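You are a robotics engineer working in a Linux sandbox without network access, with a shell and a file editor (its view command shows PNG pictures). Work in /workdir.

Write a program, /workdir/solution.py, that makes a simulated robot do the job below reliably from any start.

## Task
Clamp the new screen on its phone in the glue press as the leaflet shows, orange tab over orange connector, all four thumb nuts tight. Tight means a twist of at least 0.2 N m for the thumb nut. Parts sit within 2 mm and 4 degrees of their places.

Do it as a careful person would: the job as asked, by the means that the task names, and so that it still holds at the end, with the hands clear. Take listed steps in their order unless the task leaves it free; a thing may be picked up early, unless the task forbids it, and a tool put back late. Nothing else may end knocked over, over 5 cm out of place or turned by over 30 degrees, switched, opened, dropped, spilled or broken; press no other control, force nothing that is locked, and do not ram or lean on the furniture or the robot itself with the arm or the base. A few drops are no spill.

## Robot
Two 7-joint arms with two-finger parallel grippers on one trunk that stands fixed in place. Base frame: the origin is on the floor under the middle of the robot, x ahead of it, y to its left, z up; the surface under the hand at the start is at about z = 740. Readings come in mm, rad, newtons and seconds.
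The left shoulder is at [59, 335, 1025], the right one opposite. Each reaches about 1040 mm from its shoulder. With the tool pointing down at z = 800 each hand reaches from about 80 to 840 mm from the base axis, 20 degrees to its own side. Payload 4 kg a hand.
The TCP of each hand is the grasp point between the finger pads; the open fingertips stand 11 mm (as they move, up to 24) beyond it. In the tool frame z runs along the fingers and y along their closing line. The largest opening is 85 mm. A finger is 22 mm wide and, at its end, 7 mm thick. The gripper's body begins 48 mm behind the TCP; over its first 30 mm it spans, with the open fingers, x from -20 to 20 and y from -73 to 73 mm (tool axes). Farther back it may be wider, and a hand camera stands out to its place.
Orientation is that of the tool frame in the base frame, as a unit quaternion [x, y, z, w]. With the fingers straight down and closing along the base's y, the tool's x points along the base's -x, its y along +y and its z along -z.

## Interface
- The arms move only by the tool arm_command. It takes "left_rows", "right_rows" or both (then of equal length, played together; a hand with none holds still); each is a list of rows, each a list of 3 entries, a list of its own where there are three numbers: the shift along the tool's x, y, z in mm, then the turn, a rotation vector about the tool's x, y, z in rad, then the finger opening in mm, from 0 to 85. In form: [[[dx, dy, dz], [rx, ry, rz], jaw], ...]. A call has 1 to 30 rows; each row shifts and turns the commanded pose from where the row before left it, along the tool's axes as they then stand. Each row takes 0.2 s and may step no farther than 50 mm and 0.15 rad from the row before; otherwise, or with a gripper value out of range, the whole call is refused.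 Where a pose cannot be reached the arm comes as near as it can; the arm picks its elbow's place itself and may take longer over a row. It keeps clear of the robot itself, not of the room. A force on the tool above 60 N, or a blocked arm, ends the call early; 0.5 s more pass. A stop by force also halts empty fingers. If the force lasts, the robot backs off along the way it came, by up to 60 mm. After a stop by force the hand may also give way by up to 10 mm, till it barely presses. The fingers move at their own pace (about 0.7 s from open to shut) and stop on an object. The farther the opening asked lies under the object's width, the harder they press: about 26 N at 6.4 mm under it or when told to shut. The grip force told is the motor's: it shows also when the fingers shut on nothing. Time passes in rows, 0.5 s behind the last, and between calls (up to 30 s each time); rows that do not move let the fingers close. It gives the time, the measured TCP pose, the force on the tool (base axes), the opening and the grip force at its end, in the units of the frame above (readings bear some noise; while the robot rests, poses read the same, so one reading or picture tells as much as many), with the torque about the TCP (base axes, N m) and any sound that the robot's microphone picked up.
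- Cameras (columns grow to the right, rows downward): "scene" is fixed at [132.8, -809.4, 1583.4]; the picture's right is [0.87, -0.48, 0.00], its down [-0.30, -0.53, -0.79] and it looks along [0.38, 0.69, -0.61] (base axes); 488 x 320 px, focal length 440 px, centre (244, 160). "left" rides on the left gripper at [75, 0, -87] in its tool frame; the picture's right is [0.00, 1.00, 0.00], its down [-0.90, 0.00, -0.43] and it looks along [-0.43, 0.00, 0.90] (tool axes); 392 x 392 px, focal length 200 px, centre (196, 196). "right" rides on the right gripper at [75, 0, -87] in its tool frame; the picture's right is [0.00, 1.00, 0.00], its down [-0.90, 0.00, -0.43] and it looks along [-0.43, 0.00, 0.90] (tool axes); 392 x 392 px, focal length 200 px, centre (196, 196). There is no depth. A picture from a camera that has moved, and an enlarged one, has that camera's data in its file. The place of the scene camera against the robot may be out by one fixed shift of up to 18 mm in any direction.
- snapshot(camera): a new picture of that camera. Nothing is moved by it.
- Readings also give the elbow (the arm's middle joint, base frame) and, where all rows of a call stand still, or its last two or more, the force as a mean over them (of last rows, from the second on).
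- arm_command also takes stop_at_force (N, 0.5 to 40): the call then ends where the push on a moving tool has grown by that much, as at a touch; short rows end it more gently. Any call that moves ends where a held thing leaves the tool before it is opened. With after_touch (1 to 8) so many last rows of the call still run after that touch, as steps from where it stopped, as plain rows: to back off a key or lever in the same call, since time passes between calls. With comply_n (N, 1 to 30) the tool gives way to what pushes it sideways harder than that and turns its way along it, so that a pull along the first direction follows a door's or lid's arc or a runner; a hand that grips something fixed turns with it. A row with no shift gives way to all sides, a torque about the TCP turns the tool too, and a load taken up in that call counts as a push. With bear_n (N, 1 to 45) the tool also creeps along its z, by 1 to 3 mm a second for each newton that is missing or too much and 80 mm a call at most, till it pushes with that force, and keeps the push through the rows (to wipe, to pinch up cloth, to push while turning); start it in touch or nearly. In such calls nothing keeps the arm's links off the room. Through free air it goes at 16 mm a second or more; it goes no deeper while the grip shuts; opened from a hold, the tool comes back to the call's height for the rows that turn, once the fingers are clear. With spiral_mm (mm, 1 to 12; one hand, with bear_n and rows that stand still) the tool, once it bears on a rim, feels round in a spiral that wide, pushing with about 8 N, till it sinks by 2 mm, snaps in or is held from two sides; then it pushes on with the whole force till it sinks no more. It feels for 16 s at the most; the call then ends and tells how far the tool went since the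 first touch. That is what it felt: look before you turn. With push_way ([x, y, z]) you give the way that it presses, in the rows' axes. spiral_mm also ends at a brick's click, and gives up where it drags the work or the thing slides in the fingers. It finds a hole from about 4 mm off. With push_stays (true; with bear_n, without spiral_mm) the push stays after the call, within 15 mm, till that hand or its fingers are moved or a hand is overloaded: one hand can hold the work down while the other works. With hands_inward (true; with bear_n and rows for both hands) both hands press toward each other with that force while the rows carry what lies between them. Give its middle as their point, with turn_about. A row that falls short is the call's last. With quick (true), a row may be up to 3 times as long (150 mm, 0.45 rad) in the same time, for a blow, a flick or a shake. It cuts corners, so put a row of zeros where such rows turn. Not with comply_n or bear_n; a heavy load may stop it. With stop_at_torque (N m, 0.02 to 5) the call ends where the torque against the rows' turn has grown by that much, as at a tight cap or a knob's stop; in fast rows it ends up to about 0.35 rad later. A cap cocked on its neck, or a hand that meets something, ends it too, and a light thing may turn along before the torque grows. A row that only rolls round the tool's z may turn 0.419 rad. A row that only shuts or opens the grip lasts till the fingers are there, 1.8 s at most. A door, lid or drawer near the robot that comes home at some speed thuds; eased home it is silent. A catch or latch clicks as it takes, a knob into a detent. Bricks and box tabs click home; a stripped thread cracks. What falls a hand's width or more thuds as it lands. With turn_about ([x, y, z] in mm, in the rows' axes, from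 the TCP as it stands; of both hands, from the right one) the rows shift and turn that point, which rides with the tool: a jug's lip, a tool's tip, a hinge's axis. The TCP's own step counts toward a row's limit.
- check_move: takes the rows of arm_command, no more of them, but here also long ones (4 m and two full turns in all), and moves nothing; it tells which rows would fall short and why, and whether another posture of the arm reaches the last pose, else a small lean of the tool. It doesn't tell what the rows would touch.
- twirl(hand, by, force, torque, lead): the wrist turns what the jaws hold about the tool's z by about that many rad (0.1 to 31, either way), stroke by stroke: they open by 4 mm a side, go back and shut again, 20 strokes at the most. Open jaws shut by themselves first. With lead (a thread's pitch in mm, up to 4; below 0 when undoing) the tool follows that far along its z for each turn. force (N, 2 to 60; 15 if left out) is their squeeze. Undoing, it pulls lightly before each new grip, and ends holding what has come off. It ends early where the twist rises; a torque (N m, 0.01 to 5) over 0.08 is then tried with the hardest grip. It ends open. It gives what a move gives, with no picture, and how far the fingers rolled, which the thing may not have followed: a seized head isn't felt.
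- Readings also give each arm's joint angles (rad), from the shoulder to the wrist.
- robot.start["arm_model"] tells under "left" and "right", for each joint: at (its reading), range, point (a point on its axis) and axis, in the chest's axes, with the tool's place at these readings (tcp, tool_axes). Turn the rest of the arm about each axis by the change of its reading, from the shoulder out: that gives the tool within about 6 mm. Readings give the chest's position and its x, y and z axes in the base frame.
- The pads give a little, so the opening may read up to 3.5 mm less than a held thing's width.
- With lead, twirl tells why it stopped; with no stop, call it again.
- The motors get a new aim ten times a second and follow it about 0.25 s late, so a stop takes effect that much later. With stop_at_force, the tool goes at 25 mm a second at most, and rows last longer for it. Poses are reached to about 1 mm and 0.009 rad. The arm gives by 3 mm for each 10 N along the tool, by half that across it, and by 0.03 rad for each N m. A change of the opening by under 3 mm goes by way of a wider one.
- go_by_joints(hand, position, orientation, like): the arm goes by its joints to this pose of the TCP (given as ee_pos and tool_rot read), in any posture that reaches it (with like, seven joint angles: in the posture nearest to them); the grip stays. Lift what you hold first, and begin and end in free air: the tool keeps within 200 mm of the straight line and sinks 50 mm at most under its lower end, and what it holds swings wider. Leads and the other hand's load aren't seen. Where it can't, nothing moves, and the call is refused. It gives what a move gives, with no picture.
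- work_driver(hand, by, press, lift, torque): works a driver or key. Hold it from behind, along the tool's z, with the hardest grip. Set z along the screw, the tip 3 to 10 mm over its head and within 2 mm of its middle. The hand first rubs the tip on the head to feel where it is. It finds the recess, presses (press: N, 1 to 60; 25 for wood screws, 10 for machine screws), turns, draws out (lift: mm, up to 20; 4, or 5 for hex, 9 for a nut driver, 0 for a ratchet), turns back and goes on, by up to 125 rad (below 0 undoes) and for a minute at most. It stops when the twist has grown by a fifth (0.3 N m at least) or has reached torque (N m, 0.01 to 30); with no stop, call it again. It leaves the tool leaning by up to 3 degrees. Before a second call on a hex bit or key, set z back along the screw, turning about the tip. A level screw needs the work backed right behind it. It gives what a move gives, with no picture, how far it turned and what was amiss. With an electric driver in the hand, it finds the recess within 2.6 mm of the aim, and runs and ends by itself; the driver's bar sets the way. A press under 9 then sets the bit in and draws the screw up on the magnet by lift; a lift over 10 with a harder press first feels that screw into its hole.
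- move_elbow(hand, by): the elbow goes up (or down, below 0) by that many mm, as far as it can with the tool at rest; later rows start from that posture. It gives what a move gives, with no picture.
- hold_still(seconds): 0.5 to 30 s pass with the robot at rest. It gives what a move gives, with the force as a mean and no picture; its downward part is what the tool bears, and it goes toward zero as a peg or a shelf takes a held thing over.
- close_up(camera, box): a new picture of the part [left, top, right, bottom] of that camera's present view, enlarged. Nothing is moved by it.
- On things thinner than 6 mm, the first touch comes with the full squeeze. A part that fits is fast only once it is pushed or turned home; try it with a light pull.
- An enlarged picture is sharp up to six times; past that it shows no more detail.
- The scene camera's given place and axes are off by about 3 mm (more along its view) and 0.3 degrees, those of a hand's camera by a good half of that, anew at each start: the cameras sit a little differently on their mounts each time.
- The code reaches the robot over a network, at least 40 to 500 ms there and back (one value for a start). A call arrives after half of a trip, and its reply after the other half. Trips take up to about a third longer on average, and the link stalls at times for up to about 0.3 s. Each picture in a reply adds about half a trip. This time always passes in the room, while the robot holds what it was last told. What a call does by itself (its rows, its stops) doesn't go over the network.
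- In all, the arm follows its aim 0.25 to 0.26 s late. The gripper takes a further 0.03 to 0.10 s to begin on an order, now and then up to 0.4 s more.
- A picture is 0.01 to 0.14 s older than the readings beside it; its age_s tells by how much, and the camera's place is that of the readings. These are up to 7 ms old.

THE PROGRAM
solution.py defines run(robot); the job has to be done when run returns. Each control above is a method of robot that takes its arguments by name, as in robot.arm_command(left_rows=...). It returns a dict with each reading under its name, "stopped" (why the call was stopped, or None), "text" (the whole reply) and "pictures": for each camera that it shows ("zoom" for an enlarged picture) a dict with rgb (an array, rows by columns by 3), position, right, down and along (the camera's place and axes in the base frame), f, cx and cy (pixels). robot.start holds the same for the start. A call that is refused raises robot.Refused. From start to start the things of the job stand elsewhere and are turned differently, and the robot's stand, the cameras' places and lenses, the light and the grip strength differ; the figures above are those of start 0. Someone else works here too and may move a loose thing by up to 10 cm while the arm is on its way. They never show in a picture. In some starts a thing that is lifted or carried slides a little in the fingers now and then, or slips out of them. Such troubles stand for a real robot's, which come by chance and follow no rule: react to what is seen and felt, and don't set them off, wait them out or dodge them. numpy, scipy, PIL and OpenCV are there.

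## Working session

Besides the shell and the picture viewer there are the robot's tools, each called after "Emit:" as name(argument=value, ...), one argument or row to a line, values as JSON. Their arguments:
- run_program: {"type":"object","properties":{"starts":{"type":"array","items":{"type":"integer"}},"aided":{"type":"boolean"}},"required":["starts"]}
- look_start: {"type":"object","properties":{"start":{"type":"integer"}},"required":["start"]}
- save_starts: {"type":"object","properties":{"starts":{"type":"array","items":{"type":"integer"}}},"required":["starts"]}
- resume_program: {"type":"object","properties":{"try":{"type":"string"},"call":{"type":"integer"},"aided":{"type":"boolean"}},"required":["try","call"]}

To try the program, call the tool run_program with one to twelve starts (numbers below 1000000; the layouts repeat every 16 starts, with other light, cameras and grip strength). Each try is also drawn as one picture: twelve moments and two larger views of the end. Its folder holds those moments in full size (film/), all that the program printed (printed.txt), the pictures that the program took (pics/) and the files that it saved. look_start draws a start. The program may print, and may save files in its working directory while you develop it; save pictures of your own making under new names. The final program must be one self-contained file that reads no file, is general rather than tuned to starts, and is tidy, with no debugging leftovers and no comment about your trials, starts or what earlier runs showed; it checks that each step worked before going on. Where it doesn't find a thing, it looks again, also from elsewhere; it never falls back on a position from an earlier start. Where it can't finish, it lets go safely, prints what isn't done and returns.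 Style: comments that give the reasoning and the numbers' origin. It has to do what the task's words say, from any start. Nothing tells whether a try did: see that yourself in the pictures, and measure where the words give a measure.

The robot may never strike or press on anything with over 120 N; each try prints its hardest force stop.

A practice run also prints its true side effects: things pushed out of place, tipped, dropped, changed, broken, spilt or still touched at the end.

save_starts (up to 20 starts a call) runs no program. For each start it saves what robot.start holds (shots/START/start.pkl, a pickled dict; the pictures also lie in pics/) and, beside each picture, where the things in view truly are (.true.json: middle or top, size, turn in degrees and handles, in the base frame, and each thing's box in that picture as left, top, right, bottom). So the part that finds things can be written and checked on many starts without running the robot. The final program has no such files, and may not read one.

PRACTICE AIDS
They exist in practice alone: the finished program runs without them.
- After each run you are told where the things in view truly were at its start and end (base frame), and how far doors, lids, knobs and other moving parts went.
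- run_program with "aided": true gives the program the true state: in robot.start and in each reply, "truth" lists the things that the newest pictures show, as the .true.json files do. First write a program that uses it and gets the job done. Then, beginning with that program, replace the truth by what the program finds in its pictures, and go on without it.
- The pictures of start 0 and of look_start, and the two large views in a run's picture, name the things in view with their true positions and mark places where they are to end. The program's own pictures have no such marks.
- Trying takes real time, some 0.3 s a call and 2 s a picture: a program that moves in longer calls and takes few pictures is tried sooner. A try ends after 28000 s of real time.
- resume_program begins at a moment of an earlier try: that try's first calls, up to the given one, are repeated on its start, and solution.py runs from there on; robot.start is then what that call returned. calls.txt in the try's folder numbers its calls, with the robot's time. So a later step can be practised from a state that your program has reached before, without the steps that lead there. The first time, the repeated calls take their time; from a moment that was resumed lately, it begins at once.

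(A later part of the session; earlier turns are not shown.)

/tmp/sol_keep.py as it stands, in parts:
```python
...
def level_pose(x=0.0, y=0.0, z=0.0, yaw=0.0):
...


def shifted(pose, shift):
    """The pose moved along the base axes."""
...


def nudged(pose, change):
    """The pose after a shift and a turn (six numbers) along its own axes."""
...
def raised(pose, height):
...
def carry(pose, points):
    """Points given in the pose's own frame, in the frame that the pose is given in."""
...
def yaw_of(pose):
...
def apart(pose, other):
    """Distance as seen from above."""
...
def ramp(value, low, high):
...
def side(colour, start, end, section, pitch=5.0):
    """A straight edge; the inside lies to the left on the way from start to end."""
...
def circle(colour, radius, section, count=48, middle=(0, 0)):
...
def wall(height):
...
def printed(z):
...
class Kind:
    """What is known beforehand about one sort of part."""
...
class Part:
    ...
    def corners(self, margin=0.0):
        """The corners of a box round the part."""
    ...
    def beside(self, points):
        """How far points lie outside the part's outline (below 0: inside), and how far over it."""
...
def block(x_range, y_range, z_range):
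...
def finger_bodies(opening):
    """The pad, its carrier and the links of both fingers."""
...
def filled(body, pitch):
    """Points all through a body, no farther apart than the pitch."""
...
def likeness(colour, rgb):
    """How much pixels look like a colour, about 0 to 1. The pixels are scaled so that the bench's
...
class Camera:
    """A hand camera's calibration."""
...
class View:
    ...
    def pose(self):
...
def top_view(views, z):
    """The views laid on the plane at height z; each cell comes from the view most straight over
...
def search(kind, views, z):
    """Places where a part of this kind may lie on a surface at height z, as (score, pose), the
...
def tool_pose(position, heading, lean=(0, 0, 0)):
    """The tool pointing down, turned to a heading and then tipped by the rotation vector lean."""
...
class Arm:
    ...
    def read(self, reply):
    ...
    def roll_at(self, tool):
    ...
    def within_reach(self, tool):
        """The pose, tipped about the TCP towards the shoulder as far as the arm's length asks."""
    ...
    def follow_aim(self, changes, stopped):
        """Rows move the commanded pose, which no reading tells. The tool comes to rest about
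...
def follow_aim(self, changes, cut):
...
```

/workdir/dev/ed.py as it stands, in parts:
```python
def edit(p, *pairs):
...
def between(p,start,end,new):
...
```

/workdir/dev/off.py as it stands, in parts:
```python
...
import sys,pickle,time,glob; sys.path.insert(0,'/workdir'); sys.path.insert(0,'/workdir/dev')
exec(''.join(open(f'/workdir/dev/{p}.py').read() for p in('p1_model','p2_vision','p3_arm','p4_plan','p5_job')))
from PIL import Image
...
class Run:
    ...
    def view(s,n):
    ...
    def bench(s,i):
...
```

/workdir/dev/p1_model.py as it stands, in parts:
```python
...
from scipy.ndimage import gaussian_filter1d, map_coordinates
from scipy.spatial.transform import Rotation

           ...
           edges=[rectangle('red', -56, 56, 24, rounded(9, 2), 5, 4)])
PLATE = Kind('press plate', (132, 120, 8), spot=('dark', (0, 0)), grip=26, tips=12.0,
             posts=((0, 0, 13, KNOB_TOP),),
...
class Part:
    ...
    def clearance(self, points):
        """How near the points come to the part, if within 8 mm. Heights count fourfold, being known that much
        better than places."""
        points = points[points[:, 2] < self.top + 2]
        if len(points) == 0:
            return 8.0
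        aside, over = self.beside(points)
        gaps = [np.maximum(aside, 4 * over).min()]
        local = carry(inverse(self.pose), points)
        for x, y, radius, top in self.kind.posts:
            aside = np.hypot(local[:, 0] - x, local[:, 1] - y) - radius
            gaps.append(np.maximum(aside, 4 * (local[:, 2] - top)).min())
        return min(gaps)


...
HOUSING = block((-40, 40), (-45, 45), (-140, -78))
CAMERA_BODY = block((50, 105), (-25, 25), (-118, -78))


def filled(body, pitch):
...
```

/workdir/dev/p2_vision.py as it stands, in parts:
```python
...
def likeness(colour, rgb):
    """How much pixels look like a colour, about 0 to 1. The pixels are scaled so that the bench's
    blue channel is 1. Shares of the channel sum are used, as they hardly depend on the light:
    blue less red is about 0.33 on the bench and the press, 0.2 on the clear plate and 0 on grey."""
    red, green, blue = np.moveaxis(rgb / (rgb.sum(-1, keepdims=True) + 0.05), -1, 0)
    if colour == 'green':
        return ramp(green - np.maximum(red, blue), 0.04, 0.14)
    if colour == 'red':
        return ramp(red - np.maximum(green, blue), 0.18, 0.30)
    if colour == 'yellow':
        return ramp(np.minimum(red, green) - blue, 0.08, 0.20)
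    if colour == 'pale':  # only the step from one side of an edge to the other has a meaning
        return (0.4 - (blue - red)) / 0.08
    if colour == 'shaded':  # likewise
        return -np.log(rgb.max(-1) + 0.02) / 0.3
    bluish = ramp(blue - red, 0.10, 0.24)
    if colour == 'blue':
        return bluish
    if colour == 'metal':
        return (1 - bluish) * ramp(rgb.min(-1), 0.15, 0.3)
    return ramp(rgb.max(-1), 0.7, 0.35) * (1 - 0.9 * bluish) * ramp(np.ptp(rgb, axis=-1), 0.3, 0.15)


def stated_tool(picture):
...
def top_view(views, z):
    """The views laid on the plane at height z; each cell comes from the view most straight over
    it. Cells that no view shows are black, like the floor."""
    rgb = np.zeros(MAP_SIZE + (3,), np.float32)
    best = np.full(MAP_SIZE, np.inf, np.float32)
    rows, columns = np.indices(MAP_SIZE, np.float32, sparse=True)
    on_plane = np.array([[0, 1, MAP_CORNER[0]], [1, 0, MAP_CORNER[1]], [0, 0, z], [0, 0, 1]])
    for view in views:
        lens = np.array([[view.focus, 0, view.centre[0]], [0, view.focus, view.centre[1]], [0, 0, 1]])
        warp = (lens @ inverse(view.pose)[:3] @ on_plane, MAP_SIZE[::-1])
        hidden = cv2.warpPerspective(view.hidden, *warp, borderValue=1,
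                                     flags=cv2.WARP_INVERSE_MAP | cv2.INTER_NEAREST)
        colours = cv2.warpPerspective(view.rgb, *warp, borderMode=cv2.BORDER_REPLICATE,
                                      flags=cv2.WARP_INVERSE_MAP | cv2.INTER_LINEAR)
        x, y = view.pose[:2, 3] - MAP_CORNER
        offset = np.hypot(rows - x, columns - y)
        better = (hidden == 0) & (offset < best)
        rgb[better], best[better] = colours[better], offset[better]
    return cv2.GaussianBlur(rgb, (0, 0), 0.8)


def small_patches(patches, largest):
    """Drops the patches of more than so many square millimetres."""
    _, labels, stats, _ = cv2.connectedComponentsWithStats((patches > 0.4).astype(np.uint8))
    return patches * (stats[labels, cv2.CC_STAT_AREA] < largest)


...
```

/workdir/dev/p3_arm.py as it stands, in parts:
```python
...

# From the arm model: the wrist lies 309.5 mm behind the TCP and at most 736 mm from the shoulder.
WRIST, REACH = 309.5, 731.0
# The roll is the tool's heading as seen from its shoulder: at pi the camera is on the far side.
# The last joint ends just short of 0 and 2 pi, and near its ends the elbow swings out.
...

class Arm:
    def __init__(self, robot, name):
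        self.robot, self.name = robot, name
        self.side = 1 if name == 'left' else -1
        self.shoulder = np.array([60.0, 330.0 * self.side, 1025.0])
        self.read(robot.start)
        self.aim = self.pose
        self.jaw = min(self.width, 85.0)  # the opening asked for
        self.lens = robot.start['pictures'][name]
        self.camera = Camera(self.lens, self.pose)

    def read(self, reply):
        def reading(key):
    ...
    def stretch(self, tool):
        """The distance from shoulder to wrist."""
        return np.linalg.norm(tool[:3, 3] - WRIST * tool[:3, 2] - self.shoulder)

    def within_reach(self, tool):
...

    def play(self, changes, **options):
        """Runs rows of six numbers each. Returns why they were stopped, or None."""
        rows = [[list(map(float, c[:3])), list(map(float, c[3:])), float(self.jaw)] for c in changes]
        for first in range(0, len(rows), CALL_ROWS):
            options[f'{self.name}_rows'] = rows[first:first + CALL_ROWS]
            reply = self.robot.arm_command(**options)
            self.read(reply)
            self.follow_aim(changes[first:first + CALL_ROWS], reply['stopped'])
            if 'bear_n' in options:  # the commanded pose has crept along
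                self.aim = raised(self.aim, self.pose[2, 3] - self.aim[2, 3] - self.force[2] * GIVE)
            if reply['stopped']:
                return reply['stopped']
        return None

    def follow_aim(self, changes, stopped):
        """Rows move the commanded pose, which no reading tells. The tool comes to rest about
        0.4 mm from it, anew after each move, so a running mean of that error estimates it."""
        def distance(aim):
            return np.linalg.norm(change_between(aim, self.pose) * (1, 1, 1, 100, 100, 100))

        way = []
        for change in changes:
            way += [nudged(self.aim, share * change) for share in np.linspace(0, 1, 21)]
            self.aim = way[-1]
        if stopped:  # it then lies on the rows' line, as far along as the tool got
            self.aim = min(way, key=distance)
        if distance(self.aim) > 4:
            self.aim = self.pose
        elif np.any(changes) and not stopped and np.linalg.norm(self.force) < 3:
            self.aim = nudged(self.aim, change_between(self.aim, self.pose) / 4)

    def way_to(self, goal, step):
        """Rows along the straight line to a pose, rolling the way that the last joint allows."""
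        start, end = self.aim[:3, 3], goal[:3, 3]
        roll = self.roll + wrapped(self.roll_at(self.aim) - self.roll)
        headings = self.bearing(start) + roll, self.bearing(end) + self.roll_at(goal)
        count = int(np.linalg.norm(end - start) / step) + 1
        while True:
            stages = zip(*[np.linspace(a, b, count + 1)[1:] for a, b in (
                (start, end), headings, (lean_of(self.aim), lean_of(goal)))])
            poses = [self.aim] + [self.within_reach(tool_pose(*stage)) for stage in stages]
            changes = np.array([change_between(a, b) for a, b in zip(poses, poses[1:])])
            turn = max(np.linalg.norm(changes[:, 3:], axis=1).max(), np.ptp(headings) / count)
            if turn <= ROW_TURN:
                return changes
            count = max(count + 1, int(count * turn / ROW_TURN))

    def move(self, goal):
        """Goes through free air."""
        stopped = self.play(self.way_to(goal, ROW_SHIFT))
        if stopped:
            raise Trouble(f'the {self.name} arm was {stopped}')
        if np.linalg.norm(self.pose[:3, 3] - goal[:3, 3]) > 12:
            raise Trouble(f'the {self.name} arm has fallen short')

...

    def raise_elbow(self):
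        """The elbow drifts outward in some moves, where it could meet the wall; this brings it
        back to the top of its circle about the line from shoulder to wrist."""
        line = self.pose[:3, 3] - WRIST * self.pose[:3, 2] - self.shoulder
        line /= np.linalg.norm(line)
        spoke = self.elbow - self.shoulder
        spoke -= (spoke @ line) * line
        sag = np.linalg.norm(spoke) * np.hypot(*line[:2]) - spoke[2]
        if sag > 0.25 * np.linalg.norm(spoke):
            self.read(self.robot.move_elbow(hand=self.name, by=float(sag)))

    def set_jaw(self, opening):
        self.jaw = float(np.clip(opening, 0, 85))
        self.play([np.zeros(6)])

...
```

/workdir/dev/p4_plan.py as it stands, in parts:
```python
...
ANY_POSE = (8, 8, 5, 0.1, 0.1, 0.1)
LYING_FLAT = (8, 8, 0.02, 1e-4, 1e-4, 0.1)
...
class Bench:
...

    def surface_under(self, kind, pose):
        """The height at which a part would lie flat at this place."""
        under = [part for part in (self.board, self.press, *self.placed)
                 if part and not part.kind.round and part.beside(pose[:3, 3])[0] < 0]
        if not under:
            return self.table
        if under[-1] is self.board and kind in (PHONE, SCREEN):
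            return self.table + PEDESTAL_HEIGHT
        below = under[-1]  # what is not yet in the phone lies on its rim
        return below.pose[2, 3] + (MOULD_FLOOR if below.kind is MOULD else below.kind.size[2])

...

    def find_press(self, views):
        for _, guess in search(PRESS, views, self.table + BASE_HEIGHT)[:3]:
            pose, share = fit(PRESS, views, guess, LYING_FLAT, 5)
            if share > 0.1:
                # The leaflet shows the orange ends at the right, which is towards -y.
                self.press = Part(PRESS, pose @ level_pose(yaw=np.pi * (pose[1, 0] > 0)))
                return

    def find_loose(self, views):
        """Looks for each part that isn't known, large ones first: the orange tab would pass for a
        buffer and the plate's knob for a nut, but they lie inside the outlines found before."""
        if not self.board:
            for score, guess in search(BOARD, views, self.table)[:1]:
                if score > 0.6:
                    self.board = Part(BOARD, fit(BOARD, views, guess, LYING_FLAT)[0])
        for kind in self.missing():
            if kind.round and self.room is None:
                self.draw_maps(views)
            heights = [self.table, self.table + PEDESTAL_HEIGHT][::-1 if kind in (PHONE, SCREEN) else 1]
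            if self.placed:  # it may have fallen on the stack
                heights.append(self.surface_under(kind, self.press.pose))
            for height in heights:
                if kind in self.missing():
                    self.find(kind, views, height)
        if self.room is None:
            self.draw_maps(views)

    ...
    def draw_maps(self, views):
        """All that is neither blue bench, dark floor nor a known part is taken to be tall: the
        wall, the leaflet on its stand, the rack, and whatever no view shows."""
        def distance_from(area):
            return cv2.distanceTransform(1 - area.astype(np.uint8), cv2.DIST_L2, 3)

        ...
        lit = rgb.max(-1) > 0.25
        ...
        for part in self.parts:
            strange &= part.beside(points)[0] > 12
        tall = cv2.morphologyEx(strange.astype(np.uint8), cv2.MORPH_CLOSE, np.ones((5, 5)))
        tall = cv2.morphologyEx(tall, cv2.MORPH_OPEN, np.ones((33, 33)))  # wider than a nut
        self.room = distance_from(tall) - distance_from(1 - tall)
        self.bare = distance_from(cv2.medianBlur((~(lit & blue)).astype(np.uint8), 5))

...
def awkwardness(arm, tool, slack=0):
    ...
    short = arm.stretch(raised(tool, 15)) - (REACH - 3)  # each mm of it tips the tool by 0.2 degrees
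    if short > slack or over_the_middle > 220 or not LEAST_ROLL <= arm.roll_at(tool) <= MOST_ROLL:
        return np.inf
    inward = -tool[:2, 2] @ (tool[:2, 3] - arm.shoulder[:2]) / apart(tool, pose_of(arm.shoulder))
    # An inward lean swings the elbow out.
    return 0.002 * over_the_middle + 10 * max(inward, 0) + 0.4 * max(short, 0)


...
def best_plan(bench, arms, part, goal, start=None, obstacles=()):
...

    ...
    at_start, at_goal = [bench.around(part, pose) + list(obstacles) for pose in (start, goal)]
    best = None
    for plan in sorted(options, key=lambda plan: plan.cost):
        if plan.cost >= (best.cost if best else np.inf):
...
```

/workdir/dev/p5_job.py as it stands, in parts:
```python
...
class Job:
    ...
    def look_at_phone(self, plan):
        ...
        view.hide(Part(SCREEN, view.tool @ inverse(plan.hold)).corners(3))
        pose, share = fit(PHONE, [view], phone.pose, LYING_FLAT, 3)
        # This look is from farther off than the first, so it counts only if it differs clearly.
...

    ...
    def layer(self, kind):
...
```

View /workdir/pics/m1.png

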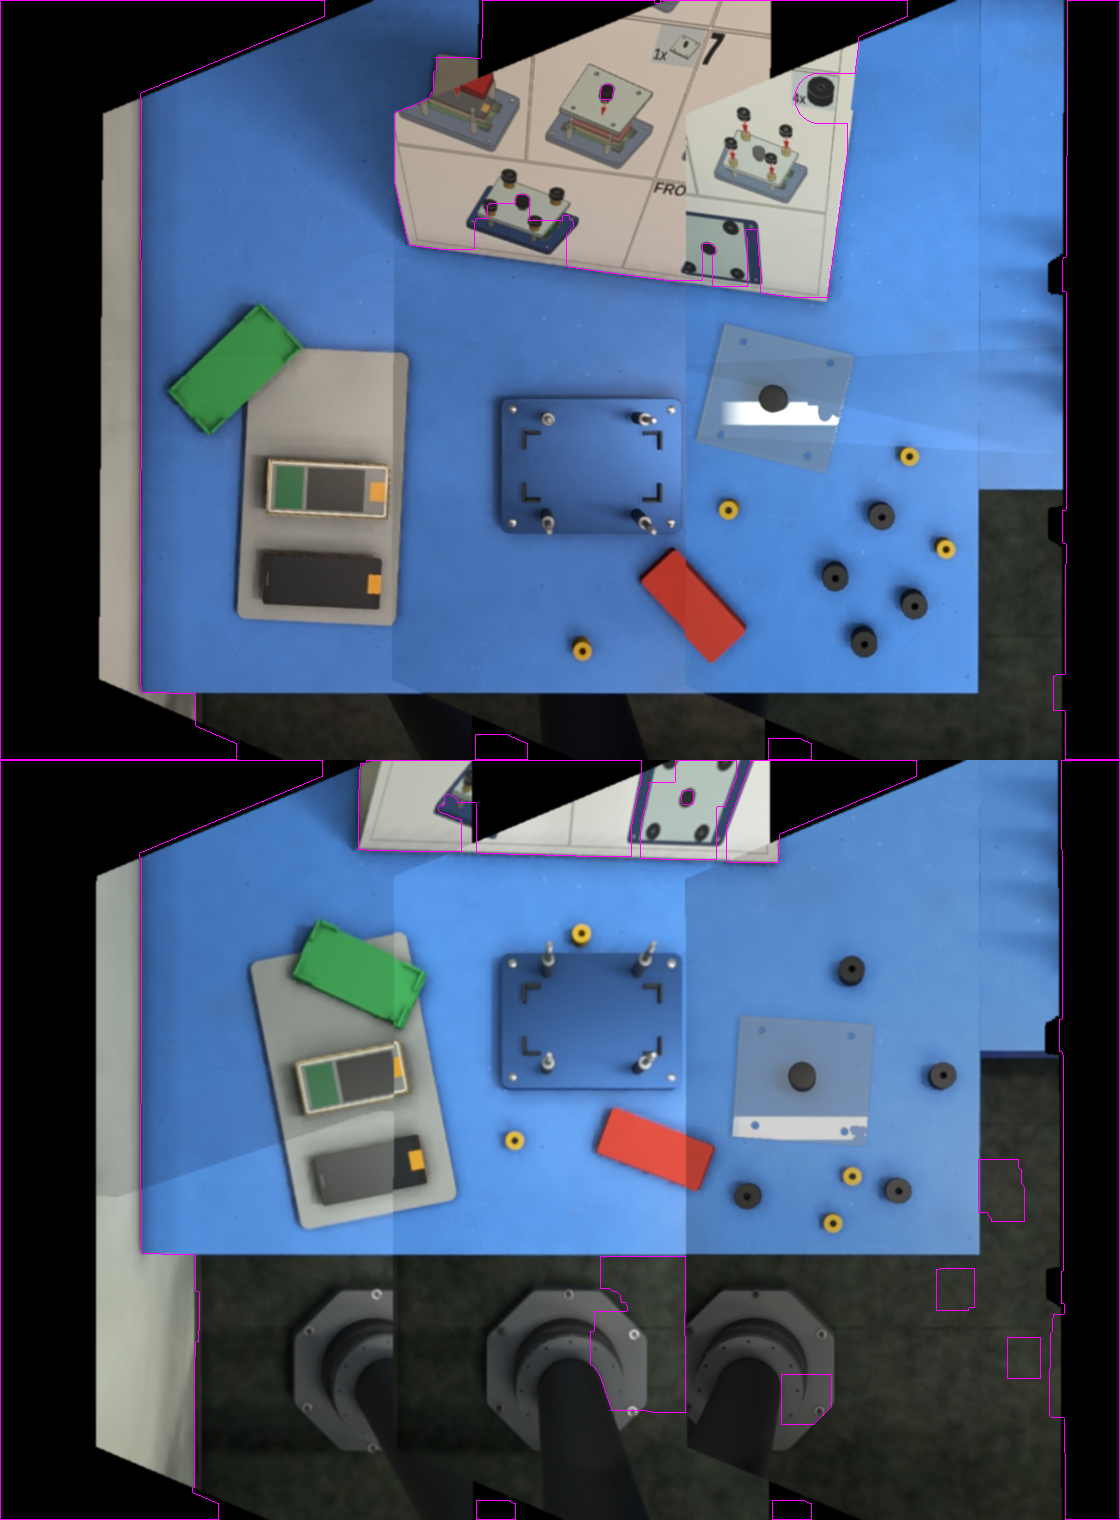

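```bash
cd /workdir; cat > dev/t13.py <<'EOF'
import re,numpy as np
np.set_printoptions(precision=2,suppress=True,linewidth=170)
S=np.array([60,330,1025.]); UP=np.array([0,0,1.])
def sw(p,e):
    w=p+[0,0,309.5]; line=w-S; d=np.linalg.norm(line); line/=d
    al=(420.8**2-314.4**2+d*d)/(2*d); r=np.sqrt(max(420.8**2-al*al,0)); left=np.cross(UP,line); left/=np.linalg.norm(left); up=np.cross(line,left)
    m=S+al*line; return np.arctan2((e-m)@left,(e-m)@up),r,np.linalg.norm(e-m),np.arctan2(line[1],line[0])
rows=[]
for r in ('014_start1','014_start3','014_start5','014_start13'):
    prev=None
    for l in open(f'/workdir/runs/{r}/printed.txt'):
        m=re.match(r' +#(\d+) t\S+ (\S+) l n(\d+) (\{.*?\}) p\[(.*?)\].*? el\[(.*?)\] q7 (\S+)',l)
        if not m: continue
        p=np.array(m[5].split(),float); e=np.array(m[6].split(),float); q=float(m[7]); cur=(*sw(p,e),q,p)
        if prev and (abs(q-prev[4])>.5 or np.linalg.norm(p-prev[5])>100 or m[2].startswith('move')) and abs(cur[1]-cur[2])<25 and abs(prev[1]-prev[2])<25:
            rows.append((r[4:],m[1],m[2],int(m[3]),prev[0],cur[0]-prev[0],q-prev[4],cur[3]-prev[3],prev[1],cur[1],e[1]))
        prev=cur
for x in rows[:130]: print(x[0],x[1],x[2],x[3],'s %.2f ds %.2f dq7 %.2f dbear %.2f r %.0f %.0f y %.0f'%x[4:])
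EOF
python3 dev/t13.py
```

```text
start1 6 arm_co 7 s 0.04 ds 0.01 dq7 -0.52 dbear -0.51 r 193 136 y 199
start1 9 arm_co 9 s 0.05 ds -0.06 dq7 0.06 dbear 0.62 r 136 288 y 334
start1 20 arm_co 9 s -0.01 ds 0.04 dq7 0.12 dbear -0.49 r 288 161 y 217
start1 22 arm_co 14 s 0.04 ds 0.32 dq7 1.67 dbear 0.06 r 161 230 y 318
start1 25 arm_co 14 s 0.35 ds 0.45 dq7 1.87 dbear 0.05 r 229 164 y 354
start1 26 move_e 0 s 0.79 ds -0.56 dq7 0.25 dbear 0.00 r 164 164 y 281
start1 32 arm_co 7 s 0.24 ds -0.11 dq7 -0.38 dbear 0.38 r 201 161 y 376
start1 40 arm_co 6 s 0.10 ds 0.00 dq7 -0.27 dbear -0.38 r 163 206 y 254
start1 65 arm_co 6 s 0.14 ds -0.04 dq7 0.24 dbear 0.40 r 199 243 y 380
start1 75 arm_co 6 s 0.09 ds 0.04 dq7 -0.25 dbear -0.41 r 245 206 y 262
start1 98 arm_co 6 s 0.15 ds -0.05 dq7 0.23 dbear 0.39 r 202 280 y 374
start1 110 arm_co 5 s 0.08 ds 0.03 dq7 -0.12 dbear -0.28 r 282 217 y 293
start1 154 arm_co 9 s 0.13 ds -0.18 dq7 -1.23 dbear -0.24 r 216 263 y 204
start1 162 arm_co 8 s -0.08 ds 0.23 dq7 1.14 dbear 0.18 r 265 206 y 263
start1 180 arm_co 8 s 0.15 ds 0.25 dq7 1.11 dbear 0.09 r 202 124 y 294
start1 187 arm_co 14 s 0.40 ds -0.41 dq7 -2.22 dbear -0.44 r 129 241 y 155
start1 197 arm_co 5 s -0.01 ds 0.12 dq7 0.42 dbear 0.15 r 239 63 y 141
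start1 204 arm_co 4 s 0.10 ds -0.06 dq7 0.27 dbear 0.20 r 70 204 y 243
start1 226 arm_co 5 s 0.06 ds -0.09 dq7 -0.46 dbear 0.01 r 199 287 y 268
start1 233 arm_co 5 s -0.03 ds -0.07 dq7 -0.22 dbear 0.08 r 288 178 y 241
start1 246 arm_co 8 s -0.09 ds 0.17 dq7 0.00 dbear -0.48 r 176 51 y 79
start1 254 arm_co 6 s 0.05 ds -0.11 dq7 -0.04 dbear 0.34 r 62 151 y 199
start1 274 arm_co 8 s -0.10 ds -0.28 dq7 -1.53 dbear -0.45 r 147 71 y 34
start1 281 arm_co 9 s -0.30 ds 0.20 dq7 1.59 dbear 0.53 r 68 237 y 236
start1 299 arm_co 7 s -0.09 ds 0.06 dq7 -0.04 dbear 0.38 r 235 287 y 329
start1 354 arm_co 9 s -0.02 ds 0.05 dq7 -0.31 dbear -0.79 r 287 239 y 170
start1 366 arm_co 7 s -0.07 ds -0.10 dq7 -0.00 dbear 0.45 r 238 176 y 226
start1 376 arm_co 20 s -0.19 ds 0.50 dq7 2.18 dbear -0.00 r 182 182 y 312
start1 380 arm_co 18 s 0.31 ds -0.46 dq7 -2.19 dbear 0.00 r 181 183 y 229
start1 383 arm_co 20 s -0.16 ds 0.51 dq7 2.21 dbear 0.01 r 183 181 y 315
start1 387 arm_co 8 s 0.35 ds -0.03 dq7 -0.51 dbear -0.56 r 172 193 y 152
start1 398 arm_co 16 s 0.28 ds -0.35 dq7 -1.51 dbear 0.42 r 197 153 y 199
start1 410 arm_co 20 s -0.11 ds 0.47 dq7 2.25 dbear 0.00 r 159 158 y 258
start1 414 arm_co 6 s 0.38 ds 0.00 dq7 -0.16 dbear -0.36 r 150 141 y 136
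start1 423 arm_co 18 s 0.33 ds -0.45 dq7 -1.80 dbear 0.46 r 146 237 y 230
start1 432 arm_co 20 s -0.14 ds 0.50 dq7 2.06 dbear 0.01 r 241 241 y 341
start1 436 arm_co 7 s 0.35 ds -0.26 dq7 0.20 dbear 0.37 r 235 288 y 363
start1 455 arm_co 28 s 0.10 ds -0.38 dq7 -4.17 dbear -0.47 r 288 151 y 170
start1 462 arm_co 13 s -0.28 ds 1.33 dq7 4.57 dbear -0.00 r 160 160 y 331
start1 464 arm_co 13 s 1.05 ds -1.96 dq7 -4.31 dbear -0.00 r 159 159 y 84
start1 470 arm_co 13 s -0.90 ds 1.86 dq7 4.33 dbear -0.00 r 160 159 y 324
start1 472 arm_co 30 s 0.96 ds -0.69 dq7 -4.03 dbear -0.00 r 159 159 y 247
start1 473 arm_co 6 s 0.27 ds -0.20 dq7 -0.77 dbear -0.00 r 159 160 y 218
start1 481 arm_co 13 s 0.09 ds 0.98 dq7 4.75 dbear -0.00 r 159 160 y 336
start1 483 arm_co 13 s 1.06 ds -1.95 dq7 -4.30 dbear -0.00 r 159 160 y 84
start1 487 arm_co 13 s -0.91 ds 1.88 dq7 4.32 dbear 0.00 r 160 159 y 326
start1 489 arm_co 13 s 0.96 ds -1.79 dq7 -4.36 dbear 0.00 r 160 160 y 94
start1 497 arm_co 13 s -0.79 ds 1.67 dq7 4.39 dbear -0.00 r 160 160 y 320
start1 499 arm_co 13 s 0.88 ds -1.69 dq7 -4.39 dbear 0.00 r 160 160 y 96
start1 504 arm_co 13 s -0.81 ds 1.67 dq7 4.39 dbear -0.00 r 160 160 y 316
start1 506 arm_co 30 s 0.86 ds -0.75 dq7 -3.97 dbear 0.00 r 160 160 y 222
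start1 507 arm_co 6 s 0.10 ds -0.17 dq7 -0.77 dbear -0.00 r 160 161 y 196
start1 513 arm_co 13 s -0.06 ds 0.54 dq7 2.47 dbear -0.00 r 160 160 y 274
start1 516 arm_co 20 s 0.47 ds -0.55 dq7 -2.47 dbear 0.09 r 149 234 y 244
start1 521 arm_co 13 s -0.05 ds 1.23 dq7 4.30 dbear 0.00 r 241 241 y 466
start1 523 arm_co 30 s 1.18 ds -0.80 dq7 -3.86 dbear -0.00 r 241 241 y 343
start1 524 arm_co 6 s 0.38 ds -0.17 dq7 -0.71 dbear 0.00 r 241 240 y 307
start1 529 arm_co 13 s 0.20 ds 1.01 dq7 4.57 dbear -0.00 r 241 242 y 464
start1 531 arm_co 30 s 1.21 ds -0.89 dq7 -3.83 dbear 0.00 r 241 241 y 330
start1 532 arm_co 6 s 0.32 ds -0.15 dq7 -0.71 dbear 0.00 r 241 241 y 295
start1 541 arm_co 13 s 0.17 ds 0.99 dq7 4.53 dbear 0.00 r 241 241 y 462
start1 543 arm_co 13 s 1.15 ds -2.05 dq7 -3.70 dbear -0.00 r 241 241 y 66
start1 548 arm_co 13 s -0.90 ds 1.92 dq7 3.73 dbear -0.00 r 241 242 y 450
start1 550 arm_co 13 s 1.01 ds -1.80 dq7 -3.78 dbear -0.00 r 241 241 y 88
start1 558 arm_co 13 s -0.79 ds 1.75 dq7 3.81 dbear 0.00 r 241 241 y 441
start1 560 arm_co 13 s 0.97 ds -1.94 dq7 -3.73 dbear -0.00 r 241 241 y 58
start1 565 arm_co 13 s -0.98 ds 1.95 dq7 3.72 dbear -0.00 r 242 242 y 444
start1 567 arm_co 30 s 0.97 ds -0.84 dq7 -3.72 dbear 0.00 r 242 241 y 288
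start1 568 arm_co 6 s 0.14 ds -0.16 dq7 -0.69 dbear 0.00 r 241 242 y 250
start1 571 arm_co 13 s -0.04 ds 0.55 dq7 2.15 dbear 0.00 r 241 242 y 368
start1 574 arm_co 18 s 0.49 ds -0.44 dq7 -2.29 dbear -0.15 r 234 218 y 226
start1 579 arm_co 13 s 0.05 ds 1.07 dq7 4.50 dbear -0.00 r 225 226 y 382
start1 581 arm_co 30 s 1.12 ds -0.79 dq7 -3.88 dbear 0.00 r 226 225 y 276
start1 582 arm_co 6 s 0.33 ds -0.16 dq7 -0.73 dbear -0.00 r 225 225 y 244
start1 585 arm_co 13 s 0.17 ds 1.01 dq7 4.58 dbear -0.00 r 225 225 y 388
start1 587 arm_co 30 s 1.18 ds -0.77 dq7 -3.91 dbear -0.00 r 226 225 y 288
start1 588 arm_co 6 s 0.41 ds -0.18 dq7 -0.73 dbear 0.00 r 225 225 y 256
start1 592 arm_co 13 s 0.24 ds 0.95 dq7 4.62 dbear -0.00 r 226 226 y 390
start1 594 arm_co 13 s 1.19 ds -1.98 dq7 -3.86 dbear 0.00 r 225 225 y 58
start1 599 arm_co 13 s -0.78 ds 1.81 dq7 3.92 dbear 0.00 r 225 225 y 377
start1 601 arm_co 13 s 1.02 ds -1.84 dq7 -3.89 dbear -0.00 r 225 225 y 54
start1 604 arm_co 13 s -0.81 ds 1.76 dq7 3.95 dbear 0.00 r 226 226 y 370
start1 606 arm_co 13 s 0.96 ds -1.86 dq7 -3.93 dbear -0.00 r 225 225 y 39
start1 608 arm_co 13 s -0.90 ds 1.76 dq7 3.95 dbear -0.00 r 226 226 y 361
start1 610 arm_co 13 s 0.87 ds -1.85 dq7 -3.93 dbear 0.00 r 226 225 y 30
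start1 615 arm_co 13 s -0.98 ds 1.05 dq7 1.68 dbear 0.00 r 226 225 y 222
start1 618 arm_co 18 s 0.07 ds -0.50 dq7 -2.11 dbear 0.18 r 218 173 y 187
start1 622 arm_co 13 s -0.43 ds 1.23 dq7 4.48 dbear -0.00 r 182 182 y 378
start1 624 arm_co 30 s 0.81 ds -0.82 dq7 -3.86 dbear 0.00 r 181 182 y 253
start1 625 arm_co 6 s -0.01 ds -0.17 dq7 -0.77 dbear 0.00 r 182 182 y 223
start1 630 arm_co 13 s -0.17 ds 1.25 dq7 4.51 dbear 0.00 r 182 181 y 407
start1 632 arm_co 13 s 1.08 ds -1.98 dq7 -4.15 dbear 0.00 r 182 182 y 115
start1 638 arm_co 13 s -0.89 ds 1.94 dq7 4.18 dbear -0.00 r 182 182 y 404
start1 640 arm_co 30 s 1.06 ds -0.71 dq7 -3.99 dbear -0.00 r 181 181 y 315
start1 641 arm_co 6 s 0.34 ds -0.17 dq7 -0.76 dbear -0.00 r 181 182 y 285
start1 644 arm_co 13 s 0.18 ds 0.88 dq7 4.74 dbear -0.00 r 182 182 y 409
start1 646 arm_co 13 s 1.07 ds -1.99 dq7 -4.16 dbear -0.00 r 182 182 y 111
start1 649 arm_co 13 s -0.93 ds 1.86 dq7 4.19 dbear -0.00 r 182 182 y 394
start1 651 arm_co 13 s 0.94 ds -1.69 dq7 -4.27 dbear -0.00 r 183 183 y 132
start1 654 arm_co 13 s -0.76 ds 1.61 dq7 4.30 dbear -0.00 r 183 183 y 386
start1 656 arm_co 13 s 0.85 ds -1.73 dq7 -4.26 dbear -0.00 r 182 182 y 117
start1 659 arm_co 13 s -0.85 ds 0.93 dq7 1.88 dbear -0.00 r 182 182 y 271
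start1 662 arm_co 5 s 0.08 ds -0.11 dq7 -0.73 dbear -0.13 r 174 150 y 205
start1 710 arm_co 12 s 0.25 ds -0.31 dq7 -1.36 dbear 0.10 r 152 234 y 246
start1 760 arm_co 10 s 0.24 ds -0.27 dq7 -1.34 dbear -0.16 r 235 218 y 209
start1 770 twirl 0 s -0.02 ds 0.18 dq7 0.85 dbear -0.00 r 225 226 y 241
start1 774 arm_co 7 s 0.15 ds -0.16 dq7 -0.63 dbear 0.19 r 220 173 y 257
start1 778 arm_co 26 s -0.01 ds 0.18 dq7 0.84 dbear -0.00 r 182 182 y 285
start1 781 arm_co 6 s 0.17 ds -0.15 dq7 -0.87 dbear -0.13 r 175 148 y 213
start1 787 arm_co 4 s 0.11 ds -0.11 dq7 -0.39 dbear 0.10 r 148 234 y 261
start1 805 arm_co 3 s 0.02 ds -0.05 dq7 0.02 dbear 0.19 r 218 174 y 253
start1 814 arm_co 8 s 0.01 ds -0.02 dq7 -0.02 dbear 0.32 r 174 287 y 332
start3 5 arm_co 7 s -0.41 ds -0.09 dq7 -0.57 dbear -0.51 r 194 131 y 131
start3 8 arm_co 9 s -0.50 ds 0.33 dq7 -0.04 dbear 0.62 r 131 286 y 289
start3 19 arm_co 10 s -0.17 ds -0.30 dq7 0.21 dbear -0.56 r 286 147 y 124
start3 21 arm_co 14 s -0.46 ds 0.36 dq7 1.82 dbear 0.06 r 147 219 y 200
start3 23 arm_co 14 s -0.10 ds 0.37 dq7 1.74 dbear 0.05 r 219 147 y 254
start3 29 arm_co 17 s 0.27 ds -0.44 dq7 -1.65 dbear 0.55 r 187 145 y 365
start3 37 arm_co 12 s 0.03 ds 0.10 dq7 0.85 dbear -0.55 r 162 193 y 229
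start3 67 arm_co 7 s 0.14 ds -0.01 dq7 0.52 dbear 0.46 r 189 255 y 380
start3 75 arm_co 7 s 0.15 ds -0.03 dq7 -0.49 dbear -0.46 r 258 192 y 228
start3 90 arm_co 7 s 0.13 ds -0.01 dq7 0.51 dbear 0.49 r 189 288 y 384
start3 104 arm_co 6 s 0.12 ds 0.00 dq7 -0.39 dbear -0.37 r 290 210 y 269
start3 125 arm_co 6 s 0.15 ds 0.10 dq7 0.59 dbear 0.00 r 209 271 y 319
start3 134 arm_co 6 s 0.24 ds -0.10 dq7 -0.61 dbear -0.05 r 273 194 y 231
start3 144 arm_co 9 s 0.15 ds -0.13 dq7 0.08 dbear 0.51 r 190 287 y 341
start3 165 arm_co 11 s 0.02 ds 0.09 dq7 -1.01 dbear -0.71 r 287 135 y 144
start3 173 arm_co 5 s 0.12 ds -0.12 dq7 -0.17 dbear 0.28 r 140 168 y 229
start3 188 arm_co 6 s 0.00 ds 0.09 dq7 0.04 dbear -0.39 r 165 191 y 144
start3 197 arm_co 4 s 0.11 ds -0.05 dq7 -0.05 dbear 0.26 r 194 131 y 188
```

```bash
cd /workdir; cp -r dev dev_bak3; cat > /tmp/e1.py <<'EOF'
import sys; sys.path.insert(0,'dev'); from ed import *
edit('p1_model',
'from scipy.spatial.transform import Rotation', 'from scipy.optimize import linprog\nfrom scipy.spatial.transform import Rotation',
'''        """How near the points come to the part, if within 8 mm. Heights count fourfold, being known that much
        better than places."""''',
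'''        """How near the points come to the part, if within 8 mm. Heights count fourfold, being
        known that much better than places."""''',
'''PLATE = Kind('press plate',''', '''# The plate is gripped by its knob, whose head is 26 mm wide and stands 16 to 32 mm high.
PLATE = Kind('press plate',''',
'''CAMERA_BODY = block((50, 105), (-25, 25), (-118, -78))
''', '''CAMERA_BODY = block((50, 105), (-25, 25), (-118, -78))
HAND_CORNERS = np.reshape(finger_bodies(85) + [HOUSING, CAMERA_BODY], (-1, 3))
''')
edit('p2_vision',
'''    return (1 - bluish) * ramp(rgb.min(-1), 0.15, 0.3)
    return ramp(rgb.max(-1), 0.7, 0.35) * (1 - 0.9 * bluish) * ramp(np.ptp(rgb, axis=-1), 0.3, 0.15)
''', '''    return (1 - bluish) * ramp(rgb.min(-1), 0.15, 0.3)
    grey = (1 - 0.9 * bluish) * ramp(np.ptp(rgb, axis=-1), 0.3, 0.15)
    return grey * ramp(rgb.max(-1), 0.7, 0.35)
''',
'''        lens = np.array([[view.focus, 0, view.centre[0]], [0, view.focus, view.centre[1]], [0, 0, 1]])
''', '''        lens = np.diag([view.focus, view.focus, 1.0])
        lens[:2, 2] = view.centre
''',
'''def small_patches(''', '''def wall_in(views, z):
    """The y of the wall on the left: where the blue bench ends. Where the views end sooner, so does
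    the answer, which errs on the safe side."""
    blue = likeness('blue', top_view(views, z)) > 0.5
    ends = [row.nonzero()[0].max() for row in blue if row.sum() > 100]
    return MAP_CORNER[1] + np.percentile(ends, 70) if ends else -np.inf


def small_patches(''')
edit('p3_arm',
'''# From the arm model: the wrist lies 309.5 mm behind the TCP and at most 736 mm from the shoulder.
WRIST, REACH = 309.5, 731.0
''', '''# From the arm model: the links from shoulder to elbow, to wrist and to TCP.
UPPER_ARM, FOREARM, WRIST = 420.8, 314.4, 309.5
REACH = UPPER_ARM + FOREARM - 4  # the elbow is never quite straight
# How far to stay from the wall. The links reach about 60 mm beyond the elbow, 50 beyond the wrist.
ELBOW_ROOM, WRIST_ROOM, HAND_ROOM = 85.0, 62.0, 12.0
''',
'''class Arm:
''', '''def wrist_of(tool):
    return tool[:3, 3] - WRIST * tool[:3, 2]


class Arm:
''',
'''        self.camera = Camera(self.lens, self.pose)
''', '''        self.camera = Camera(self.lens, self.pose)
        self.wall = np.inf  # its y
''',
'''        return np.linalg.norm(tool[:3, 3] - WRIST * tool[:3, 2] - self.shoulder)
''', '''        return np.linalg.norm(wrist_of(tool) - self.shoulder)
''')
between('p3_arm','    def play(self','    def follow_aim', '''    def past_bounds(self, tool):
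        """By how much hand or wrist would be too near the wall."""
        return max(carry(tool, HAND_CORNERS)[:, 1].max() + HAND_ROOM,
                   wrist_of(tool)[1] + WRIST_ROOM) - self.wall

    def allowed(self, tool):
        """The nearest pose that is within reach and keeps off the wall."""
        tool = self.within_reach(tool)
        return shifted(tool, (0, -max(self.past_bounds(tool), 0), 0))

    def elbow_circle(self, tool):
        """The circle on which the elbow can swing: its middle, and its spokes upward and leftward."""
        line = wrist_of(tool) - self.shoulder
        length = np.linalg.norm(line)
        along = (UPPER_ARM ** 2 - FOREARM ** 2 + length ** 2) / (2 * length)
        left = np.cross(UP, line)
        left *= np.sqrt(max(UPPER_ARM ** 2 - along ** 2, 1)) / np.linalg.norm(left)
        return self.shoulder + along * line / length, np.cross(line / length, left), left

    def swivel(self):
        """The angle by which the elbow has swung to the left from the top of its circle."""
        middle, up, left = self.elbow_circle(self.pose)
        return np.arctan2((self.elbow - middle) @ left, (self.elbow - middle) @ up)

    def raise_elbow(self):
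        sag = (1 - np.cos(self.swivel())) * self.elbow_circle(self.pose)[1][2]
        self.read(self.robot.move_elbow(hand=self.name, by=float(sag + 15)))

    def rows_clear_of_wall(self, changes):
        """How many of the rows may run before the elbow could get too near the wall. A clockwise
        roll of the tool swings it left by a quarter of that angle, by half in fast rows."""
        tool, swivel = self.aim, self.swivel()
        limit = max(self.wall - ELBOW_ROOM, self.elbow[1] + 5)
        for count, change in enumerate(changes):
            tool = nudged(tool, change)
            swivel += max(change[5], 0) * (0.5 if change[5] > ROW_TURN else 0.27)
            middle, up, left = self.elbow_circle(tool)
            if middle[1] + np.cos(swivel) * up[1] + np.sin(min(swivel, np.pi / 2)) * left[1] > limit:
                return count
        return len(changes)

    def play(self, changes, **options):
        """Runs rows of six numbers each. Returns why they were stopped, or None."""
        while len(changes):
            if self.rows_clear_of_wall(changes[:3]) < len(changes[:3]) and self.swivel() > 0.1:
                self.raise_elbow()
            count = max(self.rows_clear_of_wall(changes[:CALL_ROWS]), 1)
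            part, changes = changes[:count], changes[count:]
            options[f'{self.name}_rows'] = [[c[:3].tolist(), c[3:].tolist(), self.jaw] for c in part]
            reply = self.robot.arm_command(**options)
            self.read(reply)
            self.follow_aim(part, reply['stopped'])
            if 'bear_n' in options:  # the commanded pose has crept along
                self.aim = raised(self.aim, self.pose[2, 3] - self.aim[2, 3] - self.force[2] * GIVE)
            if reply['stopped']:
                return reply['stopped']
        return None

''')
edit('p3_arm',
'''[self.within_reach(tool_pose(*stage)) for stage in stages]''', '''[self.allowed(tool_pose(*stage)) for stage in stages]''',
'''            if turn <= ROW_TURN:
                return changes
            count = max(count + 1, int(count * turn / ROW_TURN))
''', '''            if turn <= ROW_TURN and np.linalg.norm(changes[:, :3], axis=1).max() <= ROW_SHIFT:
                return changes
            count = max(count + 1, int(count * turn / ROW_TURN))
''',
'''self.pose[:3, 3] - goal[:3, 3]) > 12:''', '''self.pose[:3, 3] - self.allowed(goal)[:3, 3]) > 12:''')
between('p3_arm','''    def raise_elbow(self):
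        """The elbow drifts''','    def set_jaw','')

between('p4_plan','    def surface_under','    def find_press','''    def surface_under(self, kind, points):
        """The heights at which a kind of part is borne at these places."""
        heights = np.full(len(points), self.table)
        for below in (self.board, self.press, *self.placed):
            if below and not below.kind.round:
                # What is not yet in the phone lies on its rim.
                rise = MOULD_FLOOR if below.kind is MOULD else below.kind.size[2]
                if below is self.board and kind in (PHONE, SCREEN):
                    rise = PEDESTAL_HEIGHT
                heights[below.beside(points)[0] < 0] = below.pose[2, 3] + rise
        return heights

    def resting(self, kind, flat):
        """How a part lies at this place: as low as all under it allows. So the mould may lie
        aslant, with one end on the parts board. The outermost 2 mm are too doubtful to count."""
        x, y = (0, 0) if kind.round else np.array(kind.size[:2]) / 2 - 2
        spots = filled(block((-x, x), (-y, y), (0, 0)), 4)
        heights = self.surface_under(kind, carry(flat, spots)) - flat[2, 3]
        if np.ptp(heights) == 0:
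            return raised(flat, heights[0])
        along, across, z = linprog(UP, -(spots + UP), -heights, bounds=(None, None)).x
        return nudged(flat, (0, 0, z, across, -along, 0))

    def locate(self, kind, views, guess, reach, margin=0.08):
        """Fits a part's pose, and returns it with the share of edges that fit. The part is taken
        to rest on what is known, which is more exact, unless a free pose fits better by the margin."""
        # A round part's turn is free, so the grips tried can be parallel to the press's sides.
        flat = level_pose(*guess[:3, 3], yaw_of(self.press.pose if kind.round else guess))
        rest, rest_share = fit(kind, views, self.resting(kind, flat), AT_REST, reach)
        # The phone's rim confuses the screen's edges too much to tell its height.
        on_phone = kind is SCREEN and self.placed and apart(rest, self.press.pose) < 6
        if rest_share > 1 - margin or on_phone:
            return rest, rest_share
        free, free_share = fit(kind, views, flat if kind.round else guess, ANY_POSE, reach)
        sunk = Part(kind, free).corners()[:, 2].min() < self.table - 3
        better = free_share > rest_share + margin and not sunk
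        return (free, free_share) if better else (rest, rest_share)

''')
edit('p4_plan',
'''        if not self.board:
            for score, guess in search(BOARD, views, self.table)[:1]:
                if score > 0.6:
                    self.board = Part(BOARD, fit(BOARD, views, guess, LYING_FLAT)[0])
''','''        for score, guess in search(BOARD, views, self.table)[:1]:
            if score > 0.6:
                self.board = Part(BOARD, fit(BOARD, views, guess, AT_REST)[0])
''',
'''            heights = [self.table, self.table + PEDESTAL_HEIGHT][::-1 if kind in (PHONE, SCREEN) else 1]
            if self.placed:  # it may have fallen on the stack
                heights.append(self.surface_under(kind, self.press.pose))
            for height in heights:
''','''            heights = [self.table, self.table + PEDESTAL_HEIGHT]
            if kind in (PHONE, SCREEN):
                heights.reverse()
            # It may also have fallen on the press.
            for height in (*heights, *self.surface_under(kind, self.press.pose[None, :3, 3])):
''',
'''        tall = cv2.morphologyEx(strange.astype(np.uint8), cv2.MORPH_CLOSE, np.ones((5, 5)))
''','''        tall = cv2.morphologyEx(strange.astype(np.uint8), cv2.MORPH_CLOSE, np.ones((5, 5)))
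        tall |= small_patches(1 - tall, 8000)  # the blue and black things printed in the leaflet
''',
'''    if short > slack or over_the_middle > 220 or not LEAST_ROLL <= arm.roll_at(tool) <= MOST_ROLL:
        return np.inf
''','''    if short > slack or over_the_middle > 220 or not LEAST_ROLL <= arm.roll_at(tool) <= MOST_ROLL:
        return np.inf
    past_bounds = arm.past_bounds(tool)
    if past_bounds > 0:
        return np.inf
''',
'''    return 0.002 * over_the_middle + 10 * max(inward, 0) + 0.4 * max(short, 0)
''','''    return (0.002 * over_the_middle + 10 * max(inward, 0) + 0.4 * max(short, 0)
            + 0.04 * max(past_bounds + 25, 0))
''',
'''    best = None
    for plan in sorted(''','''    if kind is SCREEN:  # where it lies on the phone, the fingertips have to stay over the rim
        at_start += [layer for layer in bench.placed if layer.kind is PHONE]
    best = None
    for plan in sorted(''')
s=open('dev/p4_plan.py').read().replace('LYING_FLAT','AT_REST'); open('dev/p4_plan.py','w').write(s)
s=open('dev/p5_job.py').read().replace('LYING_FLAT','AT_REST'); open('dev/p5_job.py','w').write(s)
EOF
python3 /tmp/e1.py; grep -n "free_spot\|raise_elbow" dev/p*.py
```

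```text
dev/p3_arm.py:109:    def raise_elbow(self):
dev/p3_arm.py:130:                self.raise_elbow()
dev/p4_plan.py:150:    def free_spot(self, kind):
dev/p4_plan.py:292:    spot, home = bench.free_spot(part.kind), pose_of(arm.shoulder)
dev/p5_job.py:41:        arm.raise_elbow()
dev/p5_job.py:266:        spot = self.bench.free_spot(part.kind)
dev/p5_job.py:346:                spot = self.bench.free_spot(part.kind)
dev/p5_job.py:465:            spot = self.bench.free_spot(plan.part.kind)
```

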